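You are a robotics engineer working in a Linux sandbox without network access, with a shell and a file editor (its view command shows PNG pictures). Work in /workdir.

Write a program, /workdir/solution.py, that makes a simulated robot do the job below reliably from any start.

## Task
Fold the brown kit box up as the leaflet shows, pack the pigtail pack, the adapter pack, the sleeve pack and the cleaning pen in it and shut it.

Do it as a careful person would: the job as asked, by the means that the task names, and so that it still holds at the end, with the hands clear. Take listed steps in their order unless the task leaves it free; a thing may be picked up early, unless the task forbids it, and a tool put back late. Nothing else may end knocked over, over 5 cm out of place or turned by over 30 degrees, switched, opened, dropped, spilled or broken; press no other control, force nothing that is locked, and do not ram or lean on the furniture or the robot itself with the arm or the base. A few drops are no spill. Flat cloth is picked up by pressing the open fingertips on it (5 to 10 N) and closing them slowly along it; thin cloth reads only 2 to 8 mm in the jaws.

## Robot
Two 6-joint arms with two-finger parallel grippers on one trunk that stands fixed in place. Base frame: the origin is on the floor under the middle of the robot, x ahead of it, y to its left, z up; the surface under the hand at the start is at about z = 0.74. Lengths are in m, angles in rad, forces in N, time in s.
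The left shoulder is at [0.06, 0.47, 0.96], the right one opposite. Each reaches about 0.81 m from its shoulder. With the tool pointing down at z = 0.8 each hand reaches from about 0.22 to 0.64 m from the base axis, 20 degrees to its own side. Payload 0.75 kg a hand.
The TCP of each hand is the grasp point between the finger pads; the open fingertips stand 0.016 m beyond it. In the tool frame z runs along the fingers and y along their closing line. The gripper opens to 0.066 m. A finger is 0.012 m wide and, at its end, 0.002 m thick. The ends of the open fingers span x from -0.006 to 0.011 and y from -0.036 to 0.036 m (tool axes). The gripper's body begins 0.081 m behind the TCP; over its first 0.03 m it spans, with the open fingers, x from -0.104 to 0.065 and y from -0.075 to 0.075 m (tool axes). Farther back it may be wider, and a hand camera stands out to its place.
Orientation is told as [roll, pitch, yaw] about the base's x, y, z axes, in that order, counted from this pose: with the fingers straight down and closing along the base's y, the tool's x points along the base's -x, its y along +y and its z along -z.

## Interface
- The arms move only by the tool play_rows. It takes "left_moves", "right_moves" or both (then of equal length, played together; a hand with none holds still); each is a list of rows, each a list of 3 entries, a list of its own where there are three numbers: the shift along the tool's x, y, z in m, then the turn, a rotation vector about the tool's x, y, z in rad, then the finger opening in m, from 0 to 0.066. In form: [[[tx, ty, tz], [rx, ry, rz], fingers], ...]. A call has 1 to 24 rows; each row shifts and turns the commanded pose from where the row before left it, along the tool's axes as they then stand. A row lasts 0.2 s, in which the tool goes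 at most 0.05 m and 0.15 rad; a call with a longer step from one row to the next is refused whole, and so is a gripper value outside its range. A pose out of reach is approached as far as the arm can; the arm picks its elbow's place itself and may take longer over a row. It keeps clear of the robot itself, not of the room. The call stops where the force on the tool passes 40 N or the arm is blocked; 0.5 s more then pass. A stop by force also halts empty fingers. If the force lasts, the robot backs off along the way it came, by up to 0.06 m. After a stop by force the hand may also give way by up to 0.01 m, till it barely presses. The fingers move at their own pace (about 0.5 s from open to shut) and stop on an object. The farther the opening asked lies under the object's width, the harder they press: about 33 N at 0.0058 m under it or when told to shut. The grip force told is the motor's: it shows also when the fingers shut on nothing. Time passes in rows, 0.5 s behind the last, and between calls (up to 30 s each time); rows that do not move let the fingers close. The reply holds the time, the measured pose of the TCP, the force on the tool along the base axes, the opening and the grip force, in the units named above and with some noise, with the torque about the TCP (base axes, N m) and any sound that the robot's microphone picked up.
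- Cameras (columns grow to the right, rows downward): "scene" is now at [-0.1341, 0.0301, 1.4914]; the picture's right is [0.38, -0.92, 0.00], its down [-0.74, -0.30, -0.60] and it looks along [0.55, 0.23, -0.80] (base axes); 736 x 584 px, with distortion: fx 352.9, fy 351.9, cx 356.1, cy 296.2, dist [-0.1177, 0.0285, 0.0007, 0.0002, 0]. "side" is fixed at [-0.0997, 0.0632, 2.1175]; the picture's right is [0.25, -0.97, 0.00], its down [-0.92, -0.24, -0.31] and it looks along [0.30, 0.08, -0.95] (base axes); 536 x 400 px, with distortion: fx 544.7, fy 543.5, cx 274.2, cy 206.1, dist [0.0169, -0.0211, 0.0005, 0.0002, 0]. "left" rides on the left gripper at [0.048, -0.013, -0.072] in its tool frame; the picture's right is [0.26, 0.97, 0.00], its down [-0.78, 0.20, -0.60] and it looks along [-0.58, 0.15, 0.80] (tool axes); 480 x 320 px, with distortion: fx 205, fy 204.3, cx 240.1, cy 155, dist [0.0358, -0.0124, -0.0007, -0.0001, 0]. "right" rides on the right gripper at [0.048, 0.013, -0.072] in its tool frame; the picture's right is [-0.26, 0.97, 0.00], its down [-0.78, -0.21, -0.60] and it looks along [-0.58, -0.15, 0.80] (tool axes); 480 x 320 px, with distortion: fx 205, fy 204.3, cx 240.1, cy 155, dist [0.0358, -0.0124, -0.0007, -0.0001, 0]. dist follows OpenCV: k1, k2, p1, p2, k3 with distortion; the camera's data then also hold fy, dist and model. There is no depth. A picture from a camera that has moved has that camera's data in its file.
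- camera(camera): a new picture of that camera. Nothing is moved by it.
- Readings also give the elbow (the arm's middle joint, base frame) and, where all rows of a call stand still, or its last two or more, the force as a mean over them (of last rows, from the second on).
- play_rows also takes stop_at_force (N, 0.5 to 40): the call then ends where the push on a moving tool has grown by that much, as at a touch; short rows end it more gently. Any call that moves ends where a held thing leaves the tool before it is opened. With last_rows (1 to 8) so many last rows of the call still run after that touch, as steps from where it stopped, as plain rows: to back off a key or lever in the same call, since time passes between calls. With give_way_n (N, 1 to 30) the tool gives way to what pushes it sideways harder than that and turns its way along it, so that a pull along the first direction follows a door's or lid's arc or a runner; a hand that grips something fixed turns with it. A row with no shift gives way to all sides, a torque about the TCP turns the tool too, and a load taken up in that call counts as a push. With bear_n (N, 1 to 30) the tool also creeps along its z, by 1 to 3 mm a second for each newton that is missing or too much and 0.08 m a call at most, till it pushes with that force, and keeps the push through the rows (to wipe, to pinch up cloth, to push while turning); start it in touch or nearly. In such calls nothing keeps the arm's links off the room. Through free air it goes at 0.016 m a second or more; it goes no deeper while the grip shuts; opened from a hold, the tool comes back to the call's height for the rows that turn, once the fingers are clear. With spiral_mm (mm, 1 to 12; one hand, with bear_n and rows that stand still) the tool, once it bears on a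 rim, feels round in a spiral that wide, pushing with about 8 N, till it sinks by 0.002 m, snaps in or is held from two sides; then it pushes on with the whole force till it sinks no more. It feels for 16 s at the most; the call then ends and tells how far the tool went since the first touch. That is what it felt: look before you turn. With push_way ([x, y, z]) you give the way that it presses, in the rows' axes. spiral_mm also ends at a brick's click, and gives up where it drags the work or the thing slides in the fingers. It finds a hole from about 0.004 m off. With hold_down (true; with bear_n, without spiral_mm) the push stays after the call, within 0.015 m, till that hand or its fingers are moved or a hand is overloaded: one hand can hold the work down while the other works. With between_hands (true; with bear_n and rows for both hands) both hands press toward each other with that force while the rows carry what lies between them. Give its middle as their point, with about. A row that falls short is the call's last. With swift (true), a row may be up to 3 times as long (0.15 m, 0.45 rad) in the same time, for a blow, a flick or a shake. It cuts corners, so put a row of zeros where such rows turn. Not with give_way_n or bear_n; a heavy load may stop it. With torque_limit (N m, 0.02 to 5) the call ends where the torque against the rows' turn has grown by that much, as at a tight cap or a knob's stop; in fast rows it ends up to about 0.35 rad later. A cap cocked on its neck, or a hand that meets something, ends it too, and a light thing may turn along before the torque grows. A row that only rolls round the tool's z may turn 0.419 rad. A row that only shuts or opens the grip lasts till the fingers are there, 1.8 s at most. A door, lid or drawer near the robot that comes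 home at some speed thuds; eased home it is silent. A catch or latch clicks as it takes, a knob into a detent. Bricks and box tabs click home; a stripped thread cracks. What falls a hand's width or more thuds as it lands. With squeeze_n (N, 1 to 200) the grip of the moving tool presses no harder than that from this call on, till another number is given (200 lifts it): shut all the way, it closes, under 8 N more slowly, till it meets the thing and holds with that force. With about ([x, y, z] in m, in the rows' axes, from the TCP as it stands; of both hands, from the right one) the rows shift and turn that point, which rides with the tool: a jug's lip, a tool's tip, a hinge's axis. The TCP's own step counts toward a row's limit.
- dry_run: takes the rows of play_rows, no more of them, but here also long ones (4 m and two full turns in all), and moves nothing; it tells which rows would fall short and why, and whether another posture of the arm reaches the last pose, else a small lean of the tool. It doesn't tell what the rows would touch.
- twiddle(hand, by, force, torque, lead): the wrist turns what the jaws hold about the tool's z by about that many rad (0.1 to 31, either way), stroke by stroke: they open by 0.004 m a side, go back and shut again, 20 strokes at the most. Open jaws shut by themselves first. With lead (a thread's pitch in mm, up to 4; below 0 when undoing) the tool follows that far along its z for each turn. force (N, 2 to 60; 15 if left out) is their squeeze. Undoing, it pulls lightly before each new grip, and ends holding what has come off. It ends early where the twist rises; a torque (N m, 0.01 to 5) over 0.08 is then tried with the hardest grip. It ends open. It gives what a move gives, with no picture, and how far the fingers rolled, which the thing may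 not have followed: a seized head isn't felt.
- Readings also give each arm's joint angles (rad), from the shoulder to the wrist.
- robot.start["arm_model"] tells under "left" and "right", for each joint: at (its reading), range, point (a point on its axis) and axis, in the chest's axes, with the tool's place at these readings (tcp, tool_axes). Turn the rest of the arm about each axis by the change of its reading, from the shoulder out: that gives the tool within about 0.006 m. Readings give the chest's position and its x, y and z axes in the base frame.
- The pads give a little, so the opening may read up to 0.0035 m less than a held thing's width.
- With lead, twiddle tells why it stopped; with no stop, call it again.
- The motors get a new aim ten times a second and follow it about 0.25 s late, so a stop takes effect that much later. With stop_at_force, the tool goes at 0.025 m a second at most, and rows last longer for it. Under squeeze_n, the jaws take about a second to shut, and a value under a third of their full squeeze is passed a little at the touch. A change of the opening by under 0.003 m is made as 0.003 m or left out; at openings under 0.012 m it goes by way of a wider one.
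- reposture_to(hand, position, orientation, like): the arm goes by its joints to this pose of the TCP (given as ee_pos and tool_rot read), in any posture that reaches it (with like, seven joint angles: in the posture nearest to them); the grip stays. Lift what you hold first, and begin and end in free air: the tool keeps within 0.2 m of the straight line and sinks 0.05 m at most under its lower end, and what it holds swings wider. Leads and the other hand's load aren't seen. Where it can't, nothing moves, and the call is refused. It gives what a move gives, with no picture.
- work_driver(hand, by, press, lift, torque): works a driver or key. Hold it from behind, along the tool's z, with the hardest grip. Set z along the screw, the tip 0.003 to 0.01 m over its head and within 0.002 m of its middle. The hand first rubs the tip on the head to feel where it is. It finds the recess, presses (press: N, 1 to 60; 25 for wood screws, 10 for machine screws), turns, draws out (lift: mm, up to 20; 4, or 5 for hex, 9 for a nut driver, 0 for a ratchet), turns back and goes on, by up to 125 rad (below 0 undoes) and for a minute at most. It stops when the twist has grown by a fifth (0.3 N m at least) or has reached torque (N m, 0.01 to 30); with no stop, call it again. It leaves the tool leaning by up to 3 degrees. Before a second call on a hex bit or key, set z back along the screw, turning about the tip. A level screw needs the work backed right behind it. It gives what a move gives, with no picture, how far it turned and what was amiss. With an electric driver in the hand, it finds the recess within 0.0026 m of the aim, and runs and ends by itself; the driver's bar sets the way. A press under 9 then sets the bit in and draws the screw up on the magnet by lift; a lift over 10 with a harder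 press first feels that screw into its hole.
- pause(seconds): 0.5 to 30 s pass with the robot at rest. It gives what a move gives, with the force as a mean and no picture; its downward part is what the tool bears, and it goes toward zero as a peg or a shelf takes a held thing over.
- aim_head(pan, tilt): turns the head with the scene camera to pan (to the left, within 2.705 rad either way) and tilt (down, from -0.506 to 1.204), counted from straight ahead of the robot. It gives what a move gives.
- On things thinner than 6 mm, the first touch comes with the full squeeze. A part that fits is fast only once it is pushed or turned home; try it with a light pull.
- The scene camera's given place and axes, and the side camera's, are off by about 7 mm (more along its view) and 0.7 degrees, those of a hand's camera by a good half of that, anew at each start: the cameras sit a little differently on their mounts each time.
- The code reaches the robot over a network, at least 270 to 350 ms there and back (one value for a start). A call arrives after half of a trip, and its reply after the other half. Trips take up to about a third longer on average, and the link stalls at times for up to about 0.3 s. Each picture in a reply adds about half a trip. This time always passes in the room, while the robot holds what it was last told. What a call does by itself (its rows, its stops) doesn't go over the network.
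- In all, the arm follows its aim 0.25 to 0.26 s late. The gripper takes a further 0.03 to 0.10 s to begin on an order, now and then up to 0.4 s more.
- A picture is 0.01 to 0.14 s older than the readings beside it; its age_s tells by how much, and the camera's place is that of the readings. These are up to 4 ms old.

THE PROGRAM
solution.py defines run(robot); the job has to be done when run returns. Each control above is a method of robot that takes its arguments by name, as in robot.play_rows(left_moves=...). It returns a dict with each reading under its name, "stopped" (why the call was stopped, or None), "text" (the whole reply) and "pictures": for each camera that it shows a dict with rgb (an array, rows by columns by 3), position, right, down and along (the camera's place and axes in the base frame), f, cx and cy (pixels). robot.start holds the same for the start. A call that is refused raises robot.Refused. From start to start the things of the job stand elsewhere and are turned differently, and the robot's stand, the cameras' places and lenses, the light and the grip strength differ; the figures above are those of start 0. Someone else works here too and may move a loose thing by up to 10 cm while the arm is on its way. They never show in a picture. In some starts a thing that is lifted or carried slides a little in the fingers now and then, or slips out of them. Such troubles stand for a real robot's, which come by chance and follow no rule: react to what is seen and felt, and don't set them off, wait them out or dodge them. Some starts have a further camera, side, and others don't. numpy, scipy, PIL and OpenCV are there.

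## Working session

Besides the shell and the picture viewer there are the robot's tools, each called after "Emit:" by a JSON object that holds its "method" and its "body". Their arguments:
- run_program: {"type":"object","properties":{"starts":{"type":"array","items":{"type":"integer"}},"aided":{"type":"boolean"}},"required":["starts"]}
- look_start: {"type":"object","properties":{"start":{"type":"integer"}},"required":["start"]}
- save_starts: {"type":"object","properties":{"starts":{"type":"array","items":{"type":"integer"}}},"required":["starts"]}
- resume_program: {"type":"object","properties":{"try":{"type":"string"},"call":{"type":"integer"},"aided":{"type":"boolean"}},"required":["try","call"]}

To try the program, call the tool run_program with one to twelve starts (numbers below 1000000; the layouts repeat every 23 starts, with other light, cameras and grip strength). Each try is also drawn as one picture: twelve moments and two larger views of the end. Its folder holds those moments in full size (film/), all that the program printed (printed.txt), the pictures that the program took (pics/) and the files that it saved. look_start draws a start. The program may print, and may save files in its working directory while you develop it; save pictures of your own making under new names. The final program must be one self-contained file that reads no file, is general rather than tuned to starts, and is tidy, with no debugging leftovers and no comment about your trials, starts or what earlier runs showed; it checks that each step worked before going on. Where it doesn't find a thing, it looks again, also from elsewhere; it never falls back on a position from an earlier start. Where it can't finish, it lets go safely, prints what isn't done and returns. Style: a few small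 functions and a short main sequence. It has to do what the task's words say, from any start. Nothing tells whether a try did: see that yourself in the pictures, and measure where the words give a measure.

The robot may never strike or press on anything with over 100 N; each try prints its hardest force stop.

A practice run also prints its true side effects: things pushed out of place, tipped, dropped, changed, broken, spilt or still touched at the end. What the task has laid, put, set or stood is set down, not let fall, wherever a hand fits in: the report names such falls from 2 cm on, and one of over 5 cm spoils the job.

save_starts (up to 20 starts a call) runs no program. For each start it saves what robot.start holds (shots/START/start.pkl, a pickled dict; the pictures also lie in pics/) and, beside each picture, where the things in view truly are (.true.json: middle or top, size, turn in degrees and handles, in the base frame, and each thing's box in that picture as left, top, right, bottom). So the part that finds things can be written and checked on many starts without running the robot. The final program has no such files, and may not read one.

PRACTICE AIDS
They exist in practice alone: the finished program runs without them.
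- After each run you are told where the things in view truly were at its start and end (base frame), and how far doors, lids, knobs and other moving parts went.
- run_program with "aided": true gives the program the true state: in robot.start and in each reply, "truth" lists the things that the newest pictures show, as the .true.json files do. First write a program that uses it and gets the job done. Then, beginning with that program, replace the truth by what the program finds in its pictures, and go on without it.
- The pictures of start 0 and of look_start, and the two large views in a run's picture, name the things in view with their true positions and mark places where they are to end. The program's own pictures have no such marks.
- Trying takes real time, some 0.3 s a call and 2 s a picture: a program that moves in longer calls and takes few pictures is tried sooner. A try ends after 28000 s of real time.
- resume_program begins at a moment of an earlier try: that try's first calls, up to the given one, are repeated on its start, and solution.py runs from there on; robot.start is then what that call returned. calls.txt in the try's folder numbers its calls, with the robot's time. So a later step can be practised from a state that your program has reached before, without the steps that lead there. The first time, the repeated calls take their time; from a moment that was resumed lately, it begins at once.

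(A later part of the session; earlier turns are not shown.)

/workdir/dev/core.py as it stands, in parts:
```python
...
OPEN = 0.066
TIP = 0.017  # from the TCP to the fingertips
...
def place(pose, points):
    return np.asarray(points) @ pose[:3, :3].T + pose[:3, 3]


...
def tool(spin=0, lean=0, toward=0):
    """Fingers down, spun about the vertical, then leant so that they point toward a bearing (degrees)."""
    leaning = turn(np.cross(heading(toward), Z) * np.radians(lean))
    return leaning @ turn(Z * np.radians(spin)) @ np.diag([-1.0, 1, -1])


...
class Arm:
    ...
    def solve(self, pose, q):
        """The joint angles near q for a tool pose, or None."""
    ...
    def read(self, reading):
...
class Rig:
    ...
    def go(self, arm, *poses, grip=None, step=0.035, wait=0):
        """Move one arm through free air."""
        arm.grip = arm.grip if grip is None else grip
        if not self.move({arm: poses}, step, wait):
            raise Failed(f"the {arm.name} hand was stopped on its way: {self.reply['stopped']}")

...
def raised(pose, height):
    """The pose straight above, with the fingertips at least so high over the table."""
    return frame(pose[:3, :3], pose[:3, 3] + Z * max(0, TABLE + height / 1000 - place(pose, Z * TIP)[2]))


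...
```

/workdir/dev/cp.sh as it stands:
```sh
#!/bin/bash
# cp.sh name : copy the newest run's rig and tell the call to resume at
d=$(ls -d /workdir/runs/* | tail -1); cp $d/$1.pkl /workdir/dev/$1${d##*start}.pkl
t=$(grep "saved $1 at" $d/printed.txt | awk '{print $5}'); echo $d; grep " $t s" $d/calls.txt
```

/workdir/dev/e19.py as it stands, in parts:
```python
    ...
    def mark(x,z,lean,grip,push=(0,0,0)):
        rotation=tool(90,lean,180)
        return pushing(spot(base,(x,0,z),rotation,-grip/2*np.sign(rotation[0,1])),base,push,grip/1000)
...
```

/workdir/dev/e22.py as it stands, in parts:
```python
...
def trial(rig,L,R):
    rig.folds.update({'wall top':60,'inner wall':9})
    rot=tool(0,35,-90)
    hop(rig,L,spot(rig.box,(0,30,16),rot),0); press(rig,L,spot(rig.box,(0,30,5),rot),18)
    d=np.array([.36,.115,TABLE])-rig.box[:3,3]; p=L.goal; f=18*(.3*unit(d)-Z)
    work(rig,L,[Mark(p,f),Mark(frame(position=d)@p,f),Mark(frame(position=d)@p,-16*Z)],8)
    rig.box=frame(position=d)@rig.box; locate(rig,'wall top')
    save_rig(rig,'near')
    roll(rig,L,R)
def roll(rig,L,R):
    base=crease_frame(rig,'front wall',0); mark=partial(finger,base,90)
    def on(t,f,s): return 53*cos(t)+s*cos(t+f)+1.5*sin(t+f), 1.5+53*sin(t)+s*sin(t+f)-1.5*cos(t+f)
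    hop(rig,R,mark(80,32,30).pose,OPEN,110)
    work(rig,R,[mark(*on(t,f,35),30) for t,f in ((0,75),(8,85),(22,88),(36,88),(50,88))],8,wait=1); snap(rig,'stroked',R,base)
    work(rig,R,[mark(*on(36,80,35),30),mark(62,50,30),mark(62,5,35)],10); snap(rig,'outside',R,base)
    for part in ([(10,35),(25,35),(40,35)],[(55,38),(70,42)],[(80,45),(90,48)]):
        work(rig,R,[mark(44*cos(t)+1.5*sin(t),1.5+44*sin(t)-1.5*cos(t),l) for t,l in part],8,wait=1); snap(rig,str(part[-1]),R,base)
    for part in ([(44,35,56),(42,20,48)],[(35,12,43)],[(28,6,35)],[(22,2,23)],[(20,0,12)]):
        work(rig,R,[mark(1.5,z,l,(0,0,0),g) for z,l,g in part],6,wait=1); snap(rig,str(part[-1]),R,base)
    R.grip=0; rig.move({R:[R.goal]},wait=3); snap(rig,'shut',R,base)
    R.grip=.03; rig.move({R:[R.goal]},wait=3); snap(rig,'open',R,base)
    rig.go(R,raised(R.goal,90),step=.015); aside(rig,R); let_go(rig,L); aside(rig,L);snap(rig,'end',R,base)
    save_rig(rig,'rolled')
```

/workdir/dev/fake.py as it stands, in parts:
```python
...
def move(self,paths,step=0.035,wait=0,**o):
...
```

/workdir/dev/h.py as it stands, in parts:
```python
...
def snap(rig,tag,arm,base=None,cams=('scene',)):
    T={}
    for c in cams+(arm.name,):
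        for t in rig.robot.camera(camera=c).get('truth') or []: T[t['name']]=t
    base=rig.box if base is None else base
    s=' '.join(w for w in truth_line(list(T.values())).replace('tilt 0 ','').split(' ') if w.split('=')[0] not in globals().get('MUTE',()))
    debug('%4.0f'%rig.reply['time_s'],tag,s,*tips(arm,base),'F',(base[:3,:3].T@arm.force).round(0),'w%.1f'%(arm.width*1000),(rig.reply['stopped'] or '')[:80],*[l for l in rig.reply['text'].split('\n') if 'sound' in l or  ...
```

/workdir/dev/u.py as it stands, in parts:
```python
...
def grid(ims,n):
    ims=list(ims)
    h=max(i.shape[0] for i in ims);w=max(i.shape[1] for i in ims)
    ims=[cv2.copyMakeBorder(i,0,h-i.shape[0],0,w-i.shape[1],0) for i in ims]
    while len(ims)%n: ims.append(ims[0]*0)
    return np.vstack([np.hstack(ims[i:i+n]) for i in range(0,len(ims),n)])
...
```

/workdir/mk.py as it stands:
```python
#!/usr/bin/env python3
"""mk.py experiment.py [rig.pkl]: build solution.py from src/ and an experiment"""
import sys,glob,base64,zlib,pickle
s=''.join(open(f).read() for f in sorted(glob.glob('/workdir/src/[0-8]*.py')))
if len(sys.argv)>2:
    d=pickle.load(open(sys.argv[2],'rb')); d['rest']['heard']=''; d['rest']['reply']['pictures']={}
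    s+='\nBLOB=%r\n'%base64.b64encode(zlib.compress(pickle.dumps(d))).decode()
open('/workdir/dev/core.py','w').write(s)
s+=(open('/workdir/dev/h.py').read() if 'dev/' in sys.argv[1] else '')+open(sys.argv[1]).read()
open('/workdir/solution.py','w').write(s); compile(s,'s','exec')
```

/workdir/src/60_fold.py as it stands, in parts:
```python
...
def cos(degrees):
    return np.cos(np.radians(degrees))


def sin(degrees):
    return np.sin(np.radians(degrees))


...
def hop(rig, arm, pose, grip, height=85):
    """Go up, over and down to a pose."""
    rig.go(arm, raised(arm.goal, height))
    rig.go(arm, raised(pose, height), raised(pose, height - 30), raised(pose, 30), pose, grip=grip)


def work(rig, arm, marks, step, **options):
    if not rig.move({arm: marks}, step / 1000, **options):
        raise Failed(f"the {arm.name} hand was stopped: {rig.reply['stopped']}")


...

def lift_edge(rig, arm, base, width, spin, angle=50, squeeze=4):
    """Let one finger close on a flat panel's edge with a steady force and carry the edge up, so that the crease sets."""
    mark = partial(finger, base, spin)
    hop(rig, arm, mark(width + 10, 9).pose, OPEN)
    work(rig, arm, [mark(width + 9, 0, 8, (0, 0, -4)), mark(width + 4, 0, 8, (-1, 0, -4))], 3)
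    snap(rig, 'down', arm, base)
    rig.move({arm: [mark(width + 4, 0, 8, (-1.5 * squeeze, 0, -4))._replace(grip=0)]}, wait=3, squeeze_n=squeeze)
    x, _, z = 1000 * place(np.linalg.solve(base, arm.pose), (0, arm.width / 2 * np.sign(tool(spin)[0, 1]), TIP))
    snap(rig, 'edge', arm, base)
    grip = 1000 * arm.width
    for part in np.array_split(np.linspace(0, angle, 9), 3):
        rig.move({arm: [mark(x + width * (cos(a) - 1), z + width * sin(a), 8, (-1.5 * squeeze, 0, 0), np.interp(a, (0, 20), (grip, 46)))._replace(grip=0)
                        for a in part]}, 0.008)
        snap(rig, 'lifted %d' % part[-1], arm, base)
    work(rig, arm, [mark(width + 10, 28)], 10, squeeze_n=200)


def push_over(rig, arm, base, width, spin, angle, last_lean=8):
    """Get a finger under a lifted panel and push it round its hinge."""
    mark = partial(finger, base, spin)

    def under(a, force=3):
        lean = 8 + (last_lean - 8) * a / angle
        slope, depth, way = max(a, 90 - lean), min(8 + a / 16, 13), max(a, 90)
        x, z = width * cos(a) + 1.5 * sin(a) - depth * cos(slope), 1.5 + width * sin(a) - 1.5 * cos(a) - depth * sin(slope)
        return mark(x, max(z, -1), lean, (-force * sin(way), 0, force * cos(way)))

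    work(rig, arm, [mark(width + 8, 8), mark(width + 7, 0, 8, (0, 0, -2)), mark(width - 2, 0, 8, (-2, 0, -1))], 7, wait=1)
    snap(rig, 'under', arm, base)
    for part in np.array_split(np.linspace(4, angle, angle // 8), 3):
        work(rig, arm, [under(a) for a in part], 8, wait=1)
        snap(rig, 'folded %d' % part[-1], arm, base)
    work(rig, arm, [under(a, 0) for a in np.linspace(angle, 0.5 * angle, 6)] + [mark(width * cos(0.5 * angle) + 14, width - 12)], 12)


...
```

Emit:
{"method": "resume_program", "body": {"try": "047_start7", "call": 187, "aided": true}}

```text
start 7: the program ran to its end; ended at 430 s after 50 calls; force stops 0; side effects: none; picture: runs/048_start7/film.png
truly, at the start (base frame, m): brown kit box middle [0.398, 0.134, 0.741], turned 4.0 degrees; pigtail pack middle [0.546, -0.128, 0.75], turned 83.0 degrees; brown kit box inside top [0.398, 0.136, 0.743], turned 4.0 degrees; adapter pack middle [0.391, -0.226, 0.751], turned 18.0 degrees; sleeve pack middle [0.463, -0.126, 0.749], turned 102.0 degrees; cleaning pen middle [0.318, -0.105, 0.749], turned -67.0 degrees; brown kit box left side middle [0.28, 0.125, 0.741], turned to 0.0 degrees (shut 90.0, open 0.0); brown kit box inner wall middle [0.411, -0.043, 0.741], turned to -0.0 degrees (shut 90.0, open 0.0); brown kit box left back ear middle [0.271, 0.242, 0.741], turned to 0.0 degrees (shut 90.0, open 0.0); brown kit box back wall middle [0.389, 0.252, 0.741], turned to -0.0 degrees (shut 90.0, open 0.0); brown kit box left front ear middle [0.289, 0.008, 0.741], turned to -0.0 degrees (shut 90.0, open 0.0); brown kit box wall top middle [0.409, -0.013, 0.741], turned to -0.0 degrees (shut 90.0, open 0.0); brown kit box front wall middle [0.407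, 0.016, 0.741], turned to -0.0 degrees (shut 90.0, open 0.0); brown kit box right side middle [0.515, 0.143, 0.741], turned to 0.0 degrees (shut 90.0, open 0.0); brown kit box right back ear middle [0.506, 0.261, 0.741], turned to 0.0 degrees (shut 90.0, open 0.0); brown kit box left lid wing middle [0.272, 0.36, 0.741], turned to 0.0 degrees (shut 90.0, open 0.0)
truly, at the end (base frame, m): brown kit box middle [0.355, 0.121, 0.742], turned 3.0 degrees; pigtail pack middle [0.546, -0.128, 0.75], turned 83.0 degrees; brown kit box inside top [0.354, 0.122, 0.743], turned 3.0 degrees; adapter pack middle [0.391, -0.226, 0.751], turned 18.0 degrees; sleeve pack middle [0.463, -0.126, 0.749], turned 102.0 degrees; cleaning pen middle [0.318, -0.105, 0.749], turned -67.0 degrees; brown kit box left lid wing middle [0.234, 0.349, 0.742], turned to 0.0 degrees (shut 90.0, open 0.0); brown kit box left back ear middle [0.275, 0.207, 0.777], turned to 86.2 degrees (shut 90.0, open 0.0); brown kit box lid middle [0.342, 0.352, 0.741], turned to -0.0 degrees (shut 90.0, open 0.0); brown kit box lid flap middle [0.336, 0.46, 0.742], turned to 0.0 degrees (shut 90.0, open 0.0); brown kit box back wall middle [0.348, 0.239, 0.742], turned to 0.0 degrees (shut 90.0, open 0.0); brown kit box right back ear middle [0.423, 0.214, 0.777], turned to 88.0 degrees (shut 90.0, open 0.0); brown kit box right lid wing middle [0.449, 0.361, 0.742], turned to 0.0 degrees (shut 90.0, open 0.0); brown kit box left side middle [0.253, 0.115, 0.766], turned to 67.7 degrees (shut 90.0, open 0.0); brown kit box right side middle [0.455, 0.126, 0.766], turned to 69.1 degrees (shut 90.0, open 0.0)
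truly, parts that move: brown kit box left side turns from 90 (shut) to 0 (open) degrees: 0 at the start, 0 to 67.7 on the way, 67.7 at the end; brown kit box inner wall turns from 90 (shut) to 0 (open) degrees: -0 at the start, -0 to 22.4 on the way, 5.3 at the end; brown kit box left back ear turns from 90 (shut) to 0 (open) degrees: 0 at the start, 0 to 86.5 on the way, 86.2 at the end; brown kit box back wall turns from 90 (shut) to 0 (open) degrees: -0 at the start, -0.1 to -0 on the way, 0 at the end; brown kit box left front ear turns from 90 (shut) to 0 (open) degrees: -0 at the start, -0 to 85 on the way, 84.7 at the end; brown kit box wall top turns from 90 (shut) to 0 (open) degrees: -0 at the start, -0.1 to 113.5 on the way, 46.1 at the end; brown kit box front wall turns from 90 (shut) to 0 (open) degrees: -0 at the start, -0.1 to 5.5 on the way, 0 at the end; brown kit box right side turns from 90 (shut) to 0 (open) degrees: 0 at the start, 0 to 69.2 on the way, 69.1 at the end
located [0.3609 0.1206 0.74  ] 3.4 {'wall top': 60} 245
  376 truth box [0.354, 0.121, 0.741] yaw 3.0 tilt 0 | LBe=86 RBe=88 Ls=68 Rs=69 LFe=85 RFe=86 WT=60 IW=8 
saved near at time 375.9
 386 stroked box [0.354, 0.121, 0.741] yaw 3.0 | RFe=86 LFe=85 IW=8 Ls=68 Rs=69 WT=61 [ 9.5  0.9 67. ] [-47.6   0.7  99.7] F [ 8. -6.  1.] w65.8 
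 390 outside box [0.354, 0.121, 0.741] yaw 3.0 | WT=28 IW=4 RFe=86 LFe=85 Ls=68 Rs=69 [61.1  2.6  9.4] [ 7.2  2.6 47.2] F [-2.  1.  5.] w65.8 
 393 (40, 35) box [0.354, 0.121, 0.741] yaw 3.0 | IW=5 WT=46 RFe=86 LFe=85 Ls=68 Rs=69 [34.6  1.2 31.3] [-19.1   1.   69.3] F [-0. -0. -4.] w65.8 
 396 (70, 42) box [0.354, 0.121, 0.741] yaw 3.0 | RFe=86 LFe=85 IW=5 WT=46 Ls=68 Rs=69 [15.6  1.4 45.1] [-33.2   1.3  89.2] F [-7.  6. -4.] w65.8 
 398 (90, 48) box [0.354, 0.121, 0.741] yaw 3.0 | RFe=86 LFe=85 IW=5 WT=46 Ls=68 Rs=69 [ 1.6 -0.1 45.6] [-42.6  -0.   94.4] F [-2.  1.  3.] w65.8 
 401 (42, 20, 48) box [0.354, 0.121, 0.741] yaw 3.0 | RFe=86 LFe=85 WT=46 IW=5 Ls=68 Rs=69 [-0.   0.6 42.4] [-45.    0.3  58.6] F [ 9. -8.  1.] w47.8 
 404 (35, 12, 43) box [0.354, 0.121, 0.741] yaw 3.0 | RFe=86 LFe=85 WT=46 IW=5 Ls=68 Rs=69 [ 0.1  1.8 36.1] [-40.9   1.7  44.5] F [11. -9.  1.] w41.9 
 407 (28, 6, 35) box [0.354, 0.121, 0.741] yaw 3.0 | RFe=86 LFe=85 WT=46 IW=5 Ls=68 Rs=69 [ 0.5  1.3 29.6] [-33.9   1.3  33.1] F [12. -9.  1.] w34.6 
 409 (22, 2, 23) box [0.354, 0.121, 0.741] yaw 3.0 | RFe=86 WT=46 LFe=85 IW=5 Ls=68 Rs=69 [ 0.2  1.  22.7] [-22.4   1.   23.3] F [13. -9.  0.] w22.6 
 411 (20, 0, 12) box [0.354, 0.121, 0.741] yaw 3.0 | WT=46 RFe=86 LFe=85 IW=5 Ls=68 Rs=69 [ 0.8  2.  21.2] [-10.9   2.   21.1] F [ 12. -10.   1.] w11.7 
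 414 shut box [0.354, 0.121, 0.741] yaw 3.0 | WT=46 RFe=86 LFe=85 IW=5 Ls=68 Rs=69 [-5.5  1.9 21.1] [-5.5  1.9 21.1] F [ 1. -1.  2.] w0.0 
 417 open box [0.354, 0.121, 0.741] yaw 3.0 | WT=46 RFe=86 LFe=85 IW=5 Ls=68 Rs=69 [ 9.7  2.  18.8] [-20.2   2.   18.7] F [-5.  5.  1.] w29.9 
 429 end box [0.355, 0.121, 0.742] yaw 3.0 | Ls=68 Rs=69 [ 396.5 -123.8  322.3] [ 369.7 -137.1  322.3] F [-2.  3.  0.] w29.9 
saved rolled at time 429.0
```

```bash
cd /workdir; dev/cp.sh near; python3 - <<'E'
s=open('dev/e22.py').read()
s=s[:s.index('    rig.folds.update')]+s[s.index('    roll(rig,L,R)'):]
s=s.replace("mark(80,32,30)","mark(95,34,30)")
open('dev/e23.py','w').write(s)
E
./mk.py dev/e23.py dev/near7.pkl && dev/fake.py
```

```text
/workdir/runs/048_start7
191 375.9 s play_rows
ok, about 39 s
```

Emit:
{"method": "resume_program", "body": {"try": "048_start7", "call": 191, "aided": true}}

```text
start 7: the program ran to its end; ended at 429 s after 44 calls; force stops 0; side effects: none; picture: runs/049_start7/film.png
truly, at the start (base frame, m): brown kit box middle [0.398, 0.134, 0.741], turned 4.0 degrees; pigtail pack middle [0.546, -0.128, 0.75], turned 83.0 degrees; brown kit box inside top [0.398, 0.136, 0.743], turned 4.0 degrees; adapter pack middle [0.391, -0.226, 0.751], turned 18.0 degrees; sleeve pack middle [0.463, -0.126, 0.749], turned 102.0 degrees; cleaning pen middle [0.318, -0.105, 0.749], turned -67.0 degrees; brown kit box left side middle [0.28, 0.125, 0.741], turned to 0.0 degrees (shut 90.0, open 0.0); brown kit box inner wall middle [0.411, -0.043, 0.741], turned to -0.0 degrees (shut 90.0, open 0.0); brown kit box left back ear middle [0.271, 0.242, 0.741], turned to 0.0 degrees (shut 90.0, open 0.0); brown kit box back wall middle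 [0.389, 0.252, 0.741], turned to -0.0 degrees (shut 90.0, open 0.0); brown kit box left front ear middle [0.289, 0.008, 0.741], turned to -0.0 degrees (shut 90.0, open 0.0); brown kit box wall top middle [0.409, -0.013, 0.741], turned to -0.0 degrees (shut 90.0, open 0.0); brown kit box front wall middle [0.407, 0.016, 0.741], turned to -0.0 degrees (shut 90.0, open 0.0); brown kit box right side middle [0.515, 0.143, 0.741], turned to 0.0 degrees (shut 90.0, open 0.0); brown kit box right back ear middle [0.506, 0.261, 0.741], turned to 0.0 degrees (shut 90.0, open 0.0); brown kit box left lid wing middle [0.272, 0.36, 0.741], turned to 0.0 degrees (shut 90.0, open 0.0)
truly, at the end (base frame, m): brown kit box middle [0.355, 0.121, 0.742], turned 3.0 degrees; pigtail pack middle [0.546, -0.128, 0.75], turned 83.0 degrees; brown kit box inside top [0.354, 0.122, 0.743], turned 3.0 degrees; adapter pack middle [0.391, -0.226, 0.751], turned 18.0 degrees; sleeve pack middle [0.463, -0.126, 0.749], turned 102.0 degrees; cleaning pen middle [0.318, -0.105, 0.749], turned -67.0 degrees; brown kit box left lid wing middle [0.234, 0.349, 0.742], turned to 0.0 degrees (shut 90.0, open 0.0); brown kit box left back ear middle [0.275, 0.207, 0.777], turned to 86.2 degrees (shut 90.0, open 0.0); brown kit box lid middle [0.342, 0.352, 0.741], turned to -0.0 degrees (shut 90.0, open 0.0); brown kit box lid flap middle [0.336, 0.46, 0.742], turned to 0.0 degrees (shut 90.0, open 0.0); brown kit box back wall middle [0.348, 0.239, 0.742], turned to 0.0 degrees (shut 90.0, open 0.0); brown kit box right back ear middle [0.423, 0.214, 0.777], turned to 88.0 degrees (shut 90.0, open 0.0); brown kit box right lid wing middle [0.449, 0.361, 0.742], turned to 0.0 degrees (shut 90.0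, open 0.0); brown kit box left side middle [0.253, 0.115, 0.766], turned to 67.7 degrees (shut 90.0, open 0.0); brown kit box right side middle [0.455, 0.126, 0.766], turned to 69.1 degrees (shut 90.0, open 0.0)
truly, parts that move: brown kit box left side turns from 90 (shut) to 0 (open) degrees: 0 at the start, 0 to 67.7 on the way, 67.7 at the end; brown kit box inner wall turns from 90 (shut) to 0 (open) degrees: -0 at the start, -0 to 8.7 on the way, 5.3 at the end; brown kit box left back ear turns from 90 (shut) to 0 (open) degrees: 0 at the start, 0 to 86.4 on the way, 86.2 at the end; brown kit box back wall turns from 90 (shut) to 0 (open) degrees: -0 at the start, -0 to -0 on the way, 0 at the end; brown kit box left front ear turns from 90 (shut) to 0 (open) degrees: -0 at the start, -0 to 84.9 on the way, 84.7 at the end; brown kit box wall top turns from 90 (shut) to 0 (open) degrees: -0 at the start, -0 to 60.6 on the way, 46 at the end; brown kit box front wall turns from 90 (shut) to 0 (open) degrees: -0 at the start, -0 to 0.2 on the way, 0 at the end; brown kit box right side turns from 90 (shut) to 0 (open) degrees: 0 at the start, 0 to 69.2 on the way, 69.1 at the end
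 385 stroked box [0.354, 0.121, 0.741] yaw 3.0 | RFe=86 LFe=85 IW=8 Ls=68 Rs=69 WT=61 [ 9.4  0.1 67.3] [-47.7   0.3 100. ] F [ 7. -7.  0.] w65.8 
 389 outside box [0.354, 0.121, 0.741] yaw 3.0 | WT=28 IW=4 RFe=86 LFe=85 Ls=68 Rs=69 [61.1  2.8  9.5] [ 7.5  3.  47.2] F [ 0. -1.  5.] w65.5 
 392 (40, 35) box [0.354, 0.121, 0.741] yaw 3.0 | IW=5 WT=46 RFe=86 LFe=85 Ls=68 Rs=69 [34.2  1.5 31.3] [-19.7   1.2  69.1] F [-0.  1. -5.] w65.8 
 395 (70, 42) box [0.354, 0.121, 0.741] yaw 3.0 | RFe=86 LFe=85 IW=5 WT=46 Ls=68 Rs=69 [15.9  1.7 45.2] [-33.    1.4  89.3] F [-7.  7. -4.] w65.8 
 397 (90, 48) box [0.354, 0.121, 0.741] yaw 3.0 | RFe=86 LFe=85 IW=5 WT=46 Ls=68 Rs=69 [ 1.4  1.  46. ] [-42.9   0.8  94.7] F [-1. -0.  2.] w65.8 
 400 (42, 20, 48) box [0.354, 0.121, 0.741] yaw 3.0 | RFe=86 LFe=85 WT=46 IW=5 Ls=68 Rs=69 [ 0.6  0.4 42.5] [-44.3   0.2  58.7] F [ 9. -8.  2.] w47.8 
 403 (35, 12, 43) box [0.354, 0.121, 0.741] yaw 3.0 | RFe=86 LFe=85 WT=46 IW=5 Ls=68 Rs=69 [-0.8  1.5 36.6] [-41.9   1.4  45.1] F [-2.  2.  2.] w41.9 
 405 (28, 6, 35) box [0.354, 0.121, 0.741] yaw 3.0 | RFe=86 LFe=85 WT=46 IW=5 Ls=68 Rs=69 [ 0.6  0.9 29.1] [-33.8   0.9  32.7] F [11. -9.  1.] w34.6 
 408 (22, 2, 23) box [0.354, 0.121, 0.741] yaw 3.0 | RFe=86 WT=46 LFe=85 IW=5 Ls=68 Rs=69 [ 0.1  0.8 22.6] [-22.5   0.8  23.4] F [13. -9.  2.] w22.6 
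 410 (20, 0, 12) box [0.354, 0.121, 0.741] yaw 3.0 | WT=46 RFe=86 LFe=85 IW=5 Ls=68 Rs=69 [-0.6  1.6 21.3] [-12.3   1.6  21.3] F [ 9. -7.  1.] w11.7 
 413 shut box [0.354, 0.121, 0.741] yaw 3.0 | WT=46 RFe=86 LFe=85 IW=5 Ls=68 Rs=69 [-5.9  1.2 21.2] [-5.9  1.2 21.2] F [ 12. -10.   2.] w0.0 
 415 open box [0.354, 0.121, 0.741] yaw 3.0 | WT=46 RFe=86 LFe=85 IW=5 Ls=68 Rs=69 [ 8.7  1.8 21.1] [-21.2   1.8  20.9] F [-2.  2.  1.] w29.9 
 428 end box [0.355, 0.121, 0.742] yaw 3.0 | Ls=68 Rs=69 [ 396.5 -124.1  322.3] [ 369.7 -137.4  322.3] F [-2.  3.  0.] w29.9 
saved rolled at time 427.5
```

```bash
cd /workdir; python3 - <<'E'
s=open('src/60_fold.py').read()
a=s.index('def lift_edge'); b=s.index('def push_over')
s=s[:a]+'''def lift_edge(rig, arm, base, width, spin, angle=50, lean=8, clear=10, squeeze=4):
    """Let one finger close on a flat panel's edge with a steady force and carry the edge up, so that the crease sets."""
    mark = partial(finger, base, spin, lean=lean)
    hop(rig, arm, mark(width + clear, 9).pose, OPEN)
    work(rig, arm, [mark(width + 9, 0, push=(0, 0, -4)), mark(width + 4, 0, push=(-1, 0, -4))], 3)
    snap(rig, 'down', arm, base)
    rig.move({arm: [mark(width + 4, 0, push=(-squeeze, 0, -3))._replace(grip=0)]}, wait=3, squeeze_n=squeeze)
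    x, _, z = 1000 * place(np.linalg.solve(base, arm.pose), (0, arm.width / 2 * np.sign(tool(spin)[0, 1]), TIP))
    snap(rig, 'edge', arm, base)
    grip = 1000 * arm.width
    for part in np.array_split(np.linspace(0, angle, 9), 3):
        rig.move({arm: [mark(x + width * (cos(a) - 1), z + width * sin(a), push=(-squeeze, 0, 0), grip=np.interp(a, (0, 20), (grip, 54)))._replace(grip=0)
                        for a in part]}, 0.008)
        snap(rig, 'lifted %d' % part[-1], arm, base)
    work(rig, arm, [mark(width + 8, 28)], 10, squeeze_n=200)


'''+s[b:]
open('src/60_fold.py','w').write(s)
s=open('dev/e23.py').read()
a=s.index('    def on('); b=s.index("    for part in ([(10")
s=s[:a]+'''    lift_edge(rig,R,base,54,90,42,30,36)
    work(rig,R,[mark(60,5,35)],10); snap(rig,'outside',R,base)
'''+s[b:]
open('dev/e23.py','w').write(s)
E
./mk.py dev/e23.py dev/near7.pkl && dev/fake.py
```

```text
ok, about 44 s
```

Emit:
{"method": "resume_program", "body": {"try": "048_start7", "call": 191, "aided": true}}

```text
start 7: the program ran to its end; ended at 430 s after 53 calls; force stops 0; side effects: kit box is still touched; kit box inner is still touched; picture: runs/050_start7/film.png
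truly, at the start (base frame, m): brown kit box middle [0.398, 0.134, 0.741], turned 4.0 degrees; pigtail pack middle [0.546, -0.128, 0.75], turned 83.0 degrees; brown kit box inside top [0.398, 0.136, 0.743], turned 4.0 degrees; adapter pack middle [0.391, -0.226, 0.751], turned 18.0 degrees; sleeve pack middle [0.463, -0.126, 0.749], turned 102.0 degrees; cleaning pen middle [0.318, -0.105, 0.749], turned -67.0 degrees; brown kit box left side middle [0.28, 0.125, 0.741], turned to 0.0 degrees (shut 90.0, open 0.0); brown kit box inner wall middle [0.411, -0.043, 0.741], turned to -0.0 degrees (shut 90.0, open 0.0); brown kit box left back ear middle [0.271, 0.242, 0.741], turned to 0.0 degrees (shut 90.0, open 0.0); brown kit box back wall middle [0.389, 0.252, 0.741], turned to -0.0 degrees (shut 90.0, open 0.0); brown kit box left front ear middle [0.289, 0.008, 0.741], turned to -0.0 degrees (shut 90.0, open 0.0); brown kit box wall top middle [0.409, -0.013, 0.741], turned to -0.0 degrees (shut 90.0, open 0.0); brown kit box front wall middle [0.407, 0.016, 0.741], turned to -0.0 degrees (shut 90.0, open 0.0); brown kit box right side middle [0.515, 0.143, 0.741], turned to 0.0 degrees (shut 90.0, open 0.0); brown kit box right back ear middle [0.506, 0.261, 0.741], turned to 0.0 degrees (shut 90.0, open 0.0); brown kit box left lid wing middle [0.272, 0.36, 0.741], turned to 0.0 degrees (shut 90.0, open 0.0)
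truly, at the end (base frame, m): brown kit box middle [0.354, 0.121, 0.741], turned 3.0 degrees; pigtail pack middle [0.546, -0.128, 0.75], turned 83.0 degrees; brown kit box inside top [0.354, 0.123, 0.743], turned 3.0 degrees; adapter pack middle [0.391, -0.226, 0.751], turned 18.0 degrees; sleeve pack middle [0.463, -0.126, 0.749], turned 102.0 degrees; cleaning pen middle [0.318, -0.105, 0.749], turned -67.0 degrees; brown kit box inner wall middle [0.36, 0.021, 0.811], turned to 10.5 degrees (shut 90.0, open 0.0); brown kit box wall top middle [0.361, 0.002, 0.789], turned to 64.2 degrees (shut 90.0, open 0.0); brown kit box front wall middle [0.36, 0.015, 0.764], turned to 56.7 degrees (shut 90.0, open 0.0); brown kit box right front ear middle [0.432, 0.035, 0.776], turned to 86.9 degrees (shut 90.0, open 0.0); brown kit box back wall middle [0.348, 0.239, 0.741], turned to 0.0 degrees (shut 90.0, open 0.0); brown kit box left front ear middle [0.287, 0.026, 0.776], turned to 85.0 degrees (shut 90.0, open 0.0); brown kit box left back ear middle [0.277, 0.207, 0.776], turned to 86.2 degrees (shut 90.0, open 0.0); brown kit box right back ear middle [0.422, 0.214, 0.776], turned to 88.0 degrees (shut 90.0, open 0.0); brown kit box left side middle [0.254, 0.116, 0.767], turned to 70.4 degrees (shut 90.0, open 0.0); brown kit box right side middle [0.455, 0.126, 0.767], turned to 70.3 degrees (shut 90.0, open 0.0)
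truly, parts that move: brown kit box left side turns from 90 (shut) to 0 (open) degrees: 0 at the start, 0 to 80.1 on the way, 70.4 at the end; brown kit box inner wall turns from 90 (shut) to 0 (open) degrees: -0 at the start, -0 to 26.6 on the way, 10.5 at the end; brown kit box left back ear turns from 90 (shut) to 0 (open) degrees: 0 at the start, 0 to 86.4 on the way, 86.2 at the end; brown kit box back wall turns from 90 (shut) to 0 (open) degrees: -0 at the start, -0 to -0 on the way, 0 at the end; brown kit box left front ear turns from 90 (shut) to 0 (open) degrees: -0 at the start, -0 to 128 on the way, 85 at the end; brown kit box wall top turns from 90 (shut) to 0 (open) degrees: -0 at the start, -0 to 65.8 on the way, 64.2 at the end; brown kit box front wall turns from 90 (shut) to 0 (open) degrees: -0 at the start, -0 to 90.4 on the way, 56.7 at the end; brown kit box right side turns from 90 (shut) to 0 (open) degrees: 0 at the start, 0 to 80.7 on the way, 70.3 at the end
.2] [ 6.2  6.2 32.6] F [12. -8. 12.] w66.0 
 387 edge box [0.354, 0.121, 0.741] yaw 3.0 | IW=8 FW=2 WT=60 LFe=85 RFe=86 Ls=68 Rs=69 [53.3 -1.5  1.3] [ 2.8 -1.7 29.9] F [10. -3. -0.] w58.0 
 389 lifted 10 box [0.354, 0.121, 0.741] yaw 3.0 | IW=8 WT=60 FW=9 LFe=85 RFe=86 Ls=68 Rs=69 [52.5 -1.3  8.1] [ 2.3 -1.8 36.5] F [ 4.  2. -7.] w57.7 
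 392 lifted 26 box [0.355, 0.122, 0.741] yaw 3.0 | IW=8 WT=60 FW=24 LFe=85 RFe=86 Ls=68 Rs=69 [48.4 -1.3 20.7] [ 0.9 -1.7 47.6] F [ 5. -0. -7.] w54.6 
 394 lifted 42 box [0.355, 0.122, 0.741] yaw 3.0 | IW=6 WT=53 FW=54 LFe=85 RFe=86 Ls=68 Rs=69 [31.9 -1.2 41.4] [-8.1 -1.8 64.6] F [1. 3. 0.] w46.3 
 398 outside box [0.355, 0.122, 0.741] yaw 3.0 | WT=48 IW=6 FW=25 RFe=86 LFe=85 Ls=68 Rs=69 [60.2  1.3  5.3] [ 5.8  1.3 42.8] F [-0.  2.  3.] w66.0 
 402 (40, 35) box [0.355, 0.122, 0.741] yaw 3.0 | IW=6 WT=48 FW=40 RFe=86 LFe=85 Ls=68 Rs=69 [35.8  0.7 26.5] [-18.3   0.6  64.2] F [-0.  0. -7.] w66.0 
 404 (70, 42) box [0.355, 0.122, 0.741] yaw 3.0 | IW=6 WT=48 FW=64 RFe=86 LFe=85 Ls=68 Rs=69 [19.4  1.5 39.8] [-30.2   1.8  83.3] F [-3.  6. -6.] w66.0 
 407 (90, 48) box [0.355, 0.122, 0.741] yaw 3.0 | IW=6 WT=48 FW=83 RFe=94 LFe=94 Ls=68 Rs=69 [ 5.6  4.5 43.7] [-39.2   4.8  92.2] F [ 3. -0.  3.] w66.0 
 410 (42, 20, 48) box [0.355, 0.122, 0.741] yaw 3.0 | IW=17 WT=62 FW=86 RFe=114 LFe=115 Ls=72 Rs=74 [ 3.2  5.4 48. ] [-52.    5.5  68.9] F [ 6. -3.  7.] w59.0 
 413 (35, 12, 43) box [0.355, 0.122, 0.741] yaw 3.0 | IW=19 WT=63 FW=90 RFe=123 LFe=125 Ls=76 Rs=77 [-0.6  5.6 48.1] [-57.9   5.7  62.4] F [ 4. -3.  8.] w59.0 
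 415 (28, 6, 35) box [0.355, 0.122, 0.741] yaw 3.0 | IW=20 WT=64 FW=90 RFe=126 LFe=128 Ls=78 Rs=79 [-0.6  5.8 48.4] [-58.4   5.6  57.2] F [-11.   8.  15.] w58.5 
 418 (22, 2, 23) box [0.355, 0.121, 0.741] yaw 3.0 | IW=22 WT=64 FW=89 RFe=125 LFe=128 Ls=79 Rs=80 [ 0.1  5.9 48.7] [-57.6   5.5  54.6] F [-1. -1. 16.] w58.0 
 420 (20, 0, 12) box [0.355, 0.121, 0.741] yaw 3.0 | IW=25 WT=64 FW=87 RFe=123 LFe=126 Ls=79 Rs=80 [ 2.   5.8 48.5] [-55.5   5.3  52.9] F [-1. -1. 14.] w57.7 
 422 shut box [0.355, 0.121, 0.741] yaw 3.0 | IW=27 WT=64 FW=86 RFe=122 LFe=125 Ls=80 Rs=80 [ 3.5  6.  48.7] [-53.9   5.5  52.6] F [-3.  1. 15.] w57.5 
 425 open box [0.355, 0.121, 0.741] yaw 3.0 | IW=27 WT=66 FW=84 RFe=122 LFe=125 Ls=80 Rs=81 [ 4.3  5.7 48.5] [-53.1   5.3  52.1] F [-3.  1. 18.] w57.5 
FAILED the right hand was stopped on its way: stopped in row 4 (right hand): the held thing left the tool; the commanded pose is now the measured one
```

```bash
cd /workdir; ls runs/050_start7/pics | grep png | tr '\n' ' '; cat > dev/sheet.py <<'E'
import sys,glob,cv2
from u import grid
run=glob.glob('/workdir/runs/%s*'%sys.argv[1])[0]
ims=[]
for a in sys.argv[3:]:
    n,*crop=a.split(':')
    f=glob.glob(f'{run}/pics/{n}*.png') or glob.glob(f'{run}/film/{n}*.png'); im=cv2.imread(f[0])
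    if crop:
        x,y,w,h=map(int,crop[0].split(',')); im=cv2.resize(im[y:y+h,x:x+w],(480,int(480*h/w)),interpolation=cv2.INTER_CUBIC)
    ims.append(im)
cv2.imwrite('/workdir/dev/a.png',grid(ims,int(sys.argv[2])))
E
```

```text
241_scene.png 242_right.png 244_scene.png 245_right.png 247_scene.png 248_right.png 250_scene.png 251_right.png 253_scene.png 254_right.png 257_scene.png 258_right.png 260_scene.png 261_right.png 263_scene.png 264_right.png 266_scene.png 267_right.png 269_scene.png 270_right.png 272_scene.png 273_right.png 275_scene.png 276_right.png 278_scene.png 279_right.png 281_scene.png 282_right.png 284_scene.png 285_right.png 287_scene.png 288_right.png 
```

```bash
cd /workdir; python3 dev/sheet.py 050 3 266:220,200,280,200 269:220,200,280,200 275:220,200,280,200 267 270 276
```

```text
(no output)
```

View /workdir/dev/a.png

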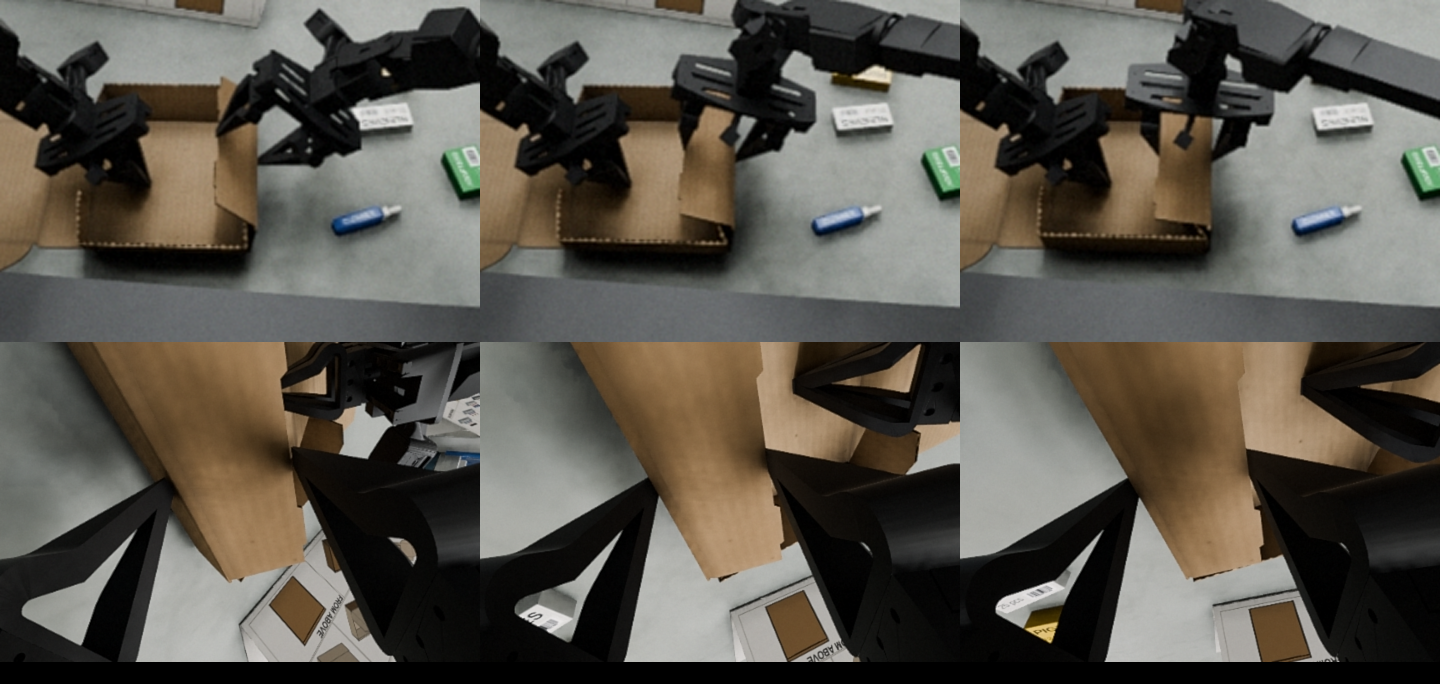

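```bash
cd /workdir; python3 - <<'E'
s=open('dev/e23.py').read()
s=s.replace("54,90,42,30,36","54,90,32,30,36").replace("[(55,38),(70,42)],[(80,45),(90,48)]","[(55,42),(70,50)],[(80,55),(88,58)]")
s=s.replace("1.5*cos(t),l)","1.5*cos(t),l,(-2*sin(t),0,0))")
s=s.replace("[(44,35,56),(42,20,48)]","[(44,56,46)],[(44,38,46),(42,22,45)]").replace("(35,12,43)","(35,12,42)").replace("l,(0,0,0),g","l,(-2,0,0),g")
s=s.replace("rig.go(R,raised(R.goal,90),step=.015)","rig.move({R:[raised(R.goal,90)]},.015)")
open('dev/e23.py','w').write(s)
E
./mk.py dev/e23.py dev/near7.pkl && dev/fake.py
```

```text
ok, about 45 s
```

Emit:
{"method": "resume_program", "body": {"try": "048_start7", "call": 191, "aided": true}}

```text
start 7: the program ran to its end; ended at 441 s after 60 calls; force stops 0; side effects: none; picture: runs/051_start7/film.png
truly, at the start (base frame, m): brown kit box middle [0.398, 0.134, 0.741], turned 4.0 degrees; pigtail pack middle [0.546, -0.128, 0.75], turned 83.0 degrees; brown kit box inside top [0.398, 0.136, 0.743], turned 4.0 degrees; adapter pack middle [0.391, -0.226, 0.751], turned 18.0 degrees; sleeve pack middle [0.463, -0.126, 0.749], turned 102.0 degrees; cleaning pen middle [0.318, -0.105, 0.749], turned -67.0 degrees; brown kit box left side middle [0.28, 0.125, 0.741], turned to 0.0 degrees (shut 90.0, open 0.0); brown kit box inner wall middle [0.411, -0.043, 0.741], turned to -0.0 degrees (shut 90.0, open 0.0); brown kit box left back ear middle [0.271, 0.242, 0.741], turned to 0.0 degrees (shut 90.0, open 0.0); brown kit box back wall middle [0.389, 0.252, 0.741], turned to -0.0 degrees (shut 90.0, open 0.0); brown kit box left front ear middle [0.289, 0.008, 0.741], turned to -0.0 degrees (shut 90.0, open 0.0); brown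 kit box wall top middle [0.409, -0.013, 0.741], turned to -0.0 degrees (shut 90.0, open 0.0); brown kit box front wall middle [0.407, 0.016, 0.741], turned to -0.0 degrees (shut 90.0, open 0.0); brown kit box right side middle [0.515, 0.143, 0.741], turned to 0.0 degrees (shut 90.0, open 0.0); brown kit box right back ear middle [0.506, 0.261, 0.741], turned to 0.0 degrees (shut 90.0, open 0.0); brown kit box left lid wing middle [0.272, 0.36, 0.741], turned to 0.0 degrees (shut 90.0, open 0.0)
truly, at the end (base frame, m): brown kit box middle [0.355, 0.122, 0.742], turned 3.0 degrees; pigtail pack middle [0.546, -0.128, 0.75], turned 83.0 degrees; brown kit box inside top [0.355, 0.123, 0.743], turned 3.0 degrees; adapter pack middle [0.391, -0.226, 0.751], turned 18.0 degrees; sleeve pack middle [0.463, -0.126, 0.749], turned 102.0 degrees; cleaning pen middle [0.318, -0.105, 0.749], turned -67.0 degrees; brown kit box left lid wing middle [0.234, 0.35, 0.742], turned to 0.0 degrees (shut 90.0, open 0.0); brown kit box left back ear middle [0.277, 0.207, 0.776], turned to 86.2 degrees (shut 90.0, open 0.0); brown kit box lid middle [0.342, 0.353, 0.742], turned to -0.1 degrees (shut 90.0, open 0.0); brown kit box lid flap middle [0.336, 0.461, 0.742], turned to 0.0 degrees (shut 90.0, open 0.0); brown kit box back wall middle [0.348, 0.24, 0.742], turned to 0.0 degrees (shut 90.0, open 0.0); brown kit box right back ear middle [0.423, 0.215, 0.776], turned to 88.0 degrees (shut 90.0, open 0.0); brown kit box right lid wing middle [0.449, 0.362, 0.742], turned to 0.0 degrees (shut 90.0, open 0.0); brown kit box left side middle [0.255, 0.116, 0.767], turned to 70.4 degrees (shut 90.0, open 0.0); brown kit box right side middle [0.455, 0.127, 0.767], turned to 70.3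 degrees (shut 90.0, open 0.0); brown kit box inner wall middle [0.361, 0.02, 0.813], turned to 8.8 degrees (shut 90.0, open 0.0)
truly, parts that move: brown kit box left side turns from 90 (shut) to 0 (open) degrees: 0 at the start, 0 to 81.9 on the way, 70.4 at the end; brown kit box inner wall turns from 90 (shut) to 0 (open) degrees: -0 at the start, -0 to 15.6 on the way, 8.8 at the end; brown kit box left back ear turns from 90 (shut) to 0 (open) degrees: 0 at the start, 0 to 86.4 on the way, 86.2 at the end; brown kit box back wall turns from 90 (shut) to 0 (open) degrees: -0 at the start, -0 to 0.1 on the way, 0 at the end; brown kit box left front ear turns from 90 (shut) to 0 (open) degrees: -0 at the start, -0 to 141.9 on the way, 85 at the end; brown kit box wall top turns from 90 (shut) to 0 (open) degrees: -0 at the start, -0 to 86.6 on the way, 61.5 at the end; brown kit box front wall turns from 90 (shut) to 0 (open) degrees: -0 at the start, -0 to 98.6 on the way, 56.3 at the end; brown kit box right side turns from 90 (shut) to 0 (open) degrees: 0 at the start, 0 to 81.5 on the way, 70.3 at the end
7 
 389 lifted 8 box [0.354, 0.121, 0.741] yaw 3.0 | IW=8 WT=60 FW=7 RFe=86 LFe=85 Ls=68 Rs=69 [53.  -0.2  6. ] [ 2.8 -0.5 34.6] F [ 1.  6. -8.] w57.7 
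 392 lifted 20 box [0.354, 0.121, 0.741] yaw 3.0 | IW=8 WT=60 FW=18 RFe=86 LFe=85 Ls=68 Rs=69 [50.6 -0.3 16.2] [ 3.3 -0.7 42.8] F [ 5.  1. -8.] w54.3 
 395 lifted 32 box [0.355, 0.121, 0.741] yaw 3.0 | IW=8 WT=59 FW=43 RFe=86 LFe=85 Ls=68 Rs=69 [39.  -0.1 34.7] [ 1.  -0.5 56.6] F [ 4.  2. -5.] w43.9 
 399 outside box [0.355, 0.122, 0.741] yaw 3.0 | WT=48 IW=6 FW=20 RFe=86 LFe=85 Ls=68 Rs=69 [60.2  1.4  5.8] [ 6.2  1.4 43.4] F [0. 1. 2.] w65.8 
 403 (40, 35) box [0.355, 0.122, 0.741] yaw 3.0 | IW=6 WT=48 FW=41 RFe=86 LFe=85 Ls=68 Rs=69 [34.6 -0.6 25.9] [-19.9  -0.7  63.2] F [-0.  1. -8.] w66.0 
 405 (70, 50) box [0.355, 0.122, 0.741] yaw 3.0 | IW=6 WT=48 FW=69 RFe=86 LFe=85 Ls=68 Rs=69 [16.  -0.4 41.3] [-26.8  -0.9  91.5] F [-0.  3. -3.] w66.0 
 408 (88, 58) box [0.355, 0.122, 0.741] yaw 3.0 | IW=6 WT=48 FW=87 RFe=100 LFe=101 Ls=68 Rs=69 [ 2.7 -0.4 45.1] [-32.6  -0.6 100.9] F [ 1. -0.  2.] w66.0 
 410 (44, 56, 46) box [0.355, 0.122, 0.741] yaw 3.0 | WT=46 IW=6 FW=90 RFe=105 LFe=106 Ls=68 Rs=69 [ 0.1 -0.5 45. ] [-25.9  -0.6  83.6] F [ 7. -6.  3.] w46.5 
 413 (42, 22, 45) box [0.355, 0.122, 0.741] yaw 3.0 | WT=56 IW=11 FW=97 RFe=126 LFe=127 Ls=74 Rs=75 [-4.3  1.2 49.2] [-46.8   0.9  67. ] F [11. -7.  7.] w46.0 
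 416 (35, 12, 42) box [0.355, 0.122, 0.741] yaw 3.0 | IW=16 WT=56 FW=98 RFe=133 LFe=131 Ls=76 Rs=75 [-7.6  2.  54.2] [-48.5   1.4  63.9] F [ 17. -11.  17.] w42.1 
 418 (28, 6, 35) box [0.355, 0.122, 0.741] yaw 3.0 | IW=14 WT=58 FW=99 RFe=138 LFe=136 Ls=76 Rs=75 [-14.    2.9  57. ] [-47.4   2.3  62.2] F [ 16. -10.  21.] w33.8 
 420 (22, 2, 23) box [0.355, 0.122, 0.741] yaw 3.0 | IW=13 WT=62 FW=98 RFe=139 LFe=138 Ls=77 Rs=77 [-22.2   2.6  59. ] [-46.2   2.3  61.7] F [ 6. -6. 20.] w24.2 
 422 (20, 0, 12) box [0.355, 0.122, 0.741] yaw 3.0 | IW=11 WT=67 FW=96 RFe=140 LFe=139 Ls=79 Rs=78 [-25.5   2.5  58.6] [-39.3   2.3  59.8] F [ 3. -4. 20.] w13.8 
 425 shut box [0.355, 0.122, 0.741] yaw 3.0 | IW=9 WT=72 FW=95 RFe=143 LFe=142 Ls=81 Rs=81 [-30.9   1.9  58.1] [-30.9   1.9  58.1] F [-12.   6.  24.] w0.0 
 428 open box [0.355, 0.122, 0.741] yaw 3.0 | IW=8 WT=87 FW=81 RFe=134 LFe=132 Ls=82 Rs=82 [-15.2   2.1  57.3] [-43.4   1.8  59.5] F [-7.  2. 26.] w28.3 
 440 end box [0.355, 0.122, 0.742] yaw 3.0 | Ls=70 Rs=70 IW=9 [ 397.3 -123.5  320.5] [ 370.5 -136.8  320.5] F [-1.  3.  1.] w29.9 
saved rolled at time 440.2
```

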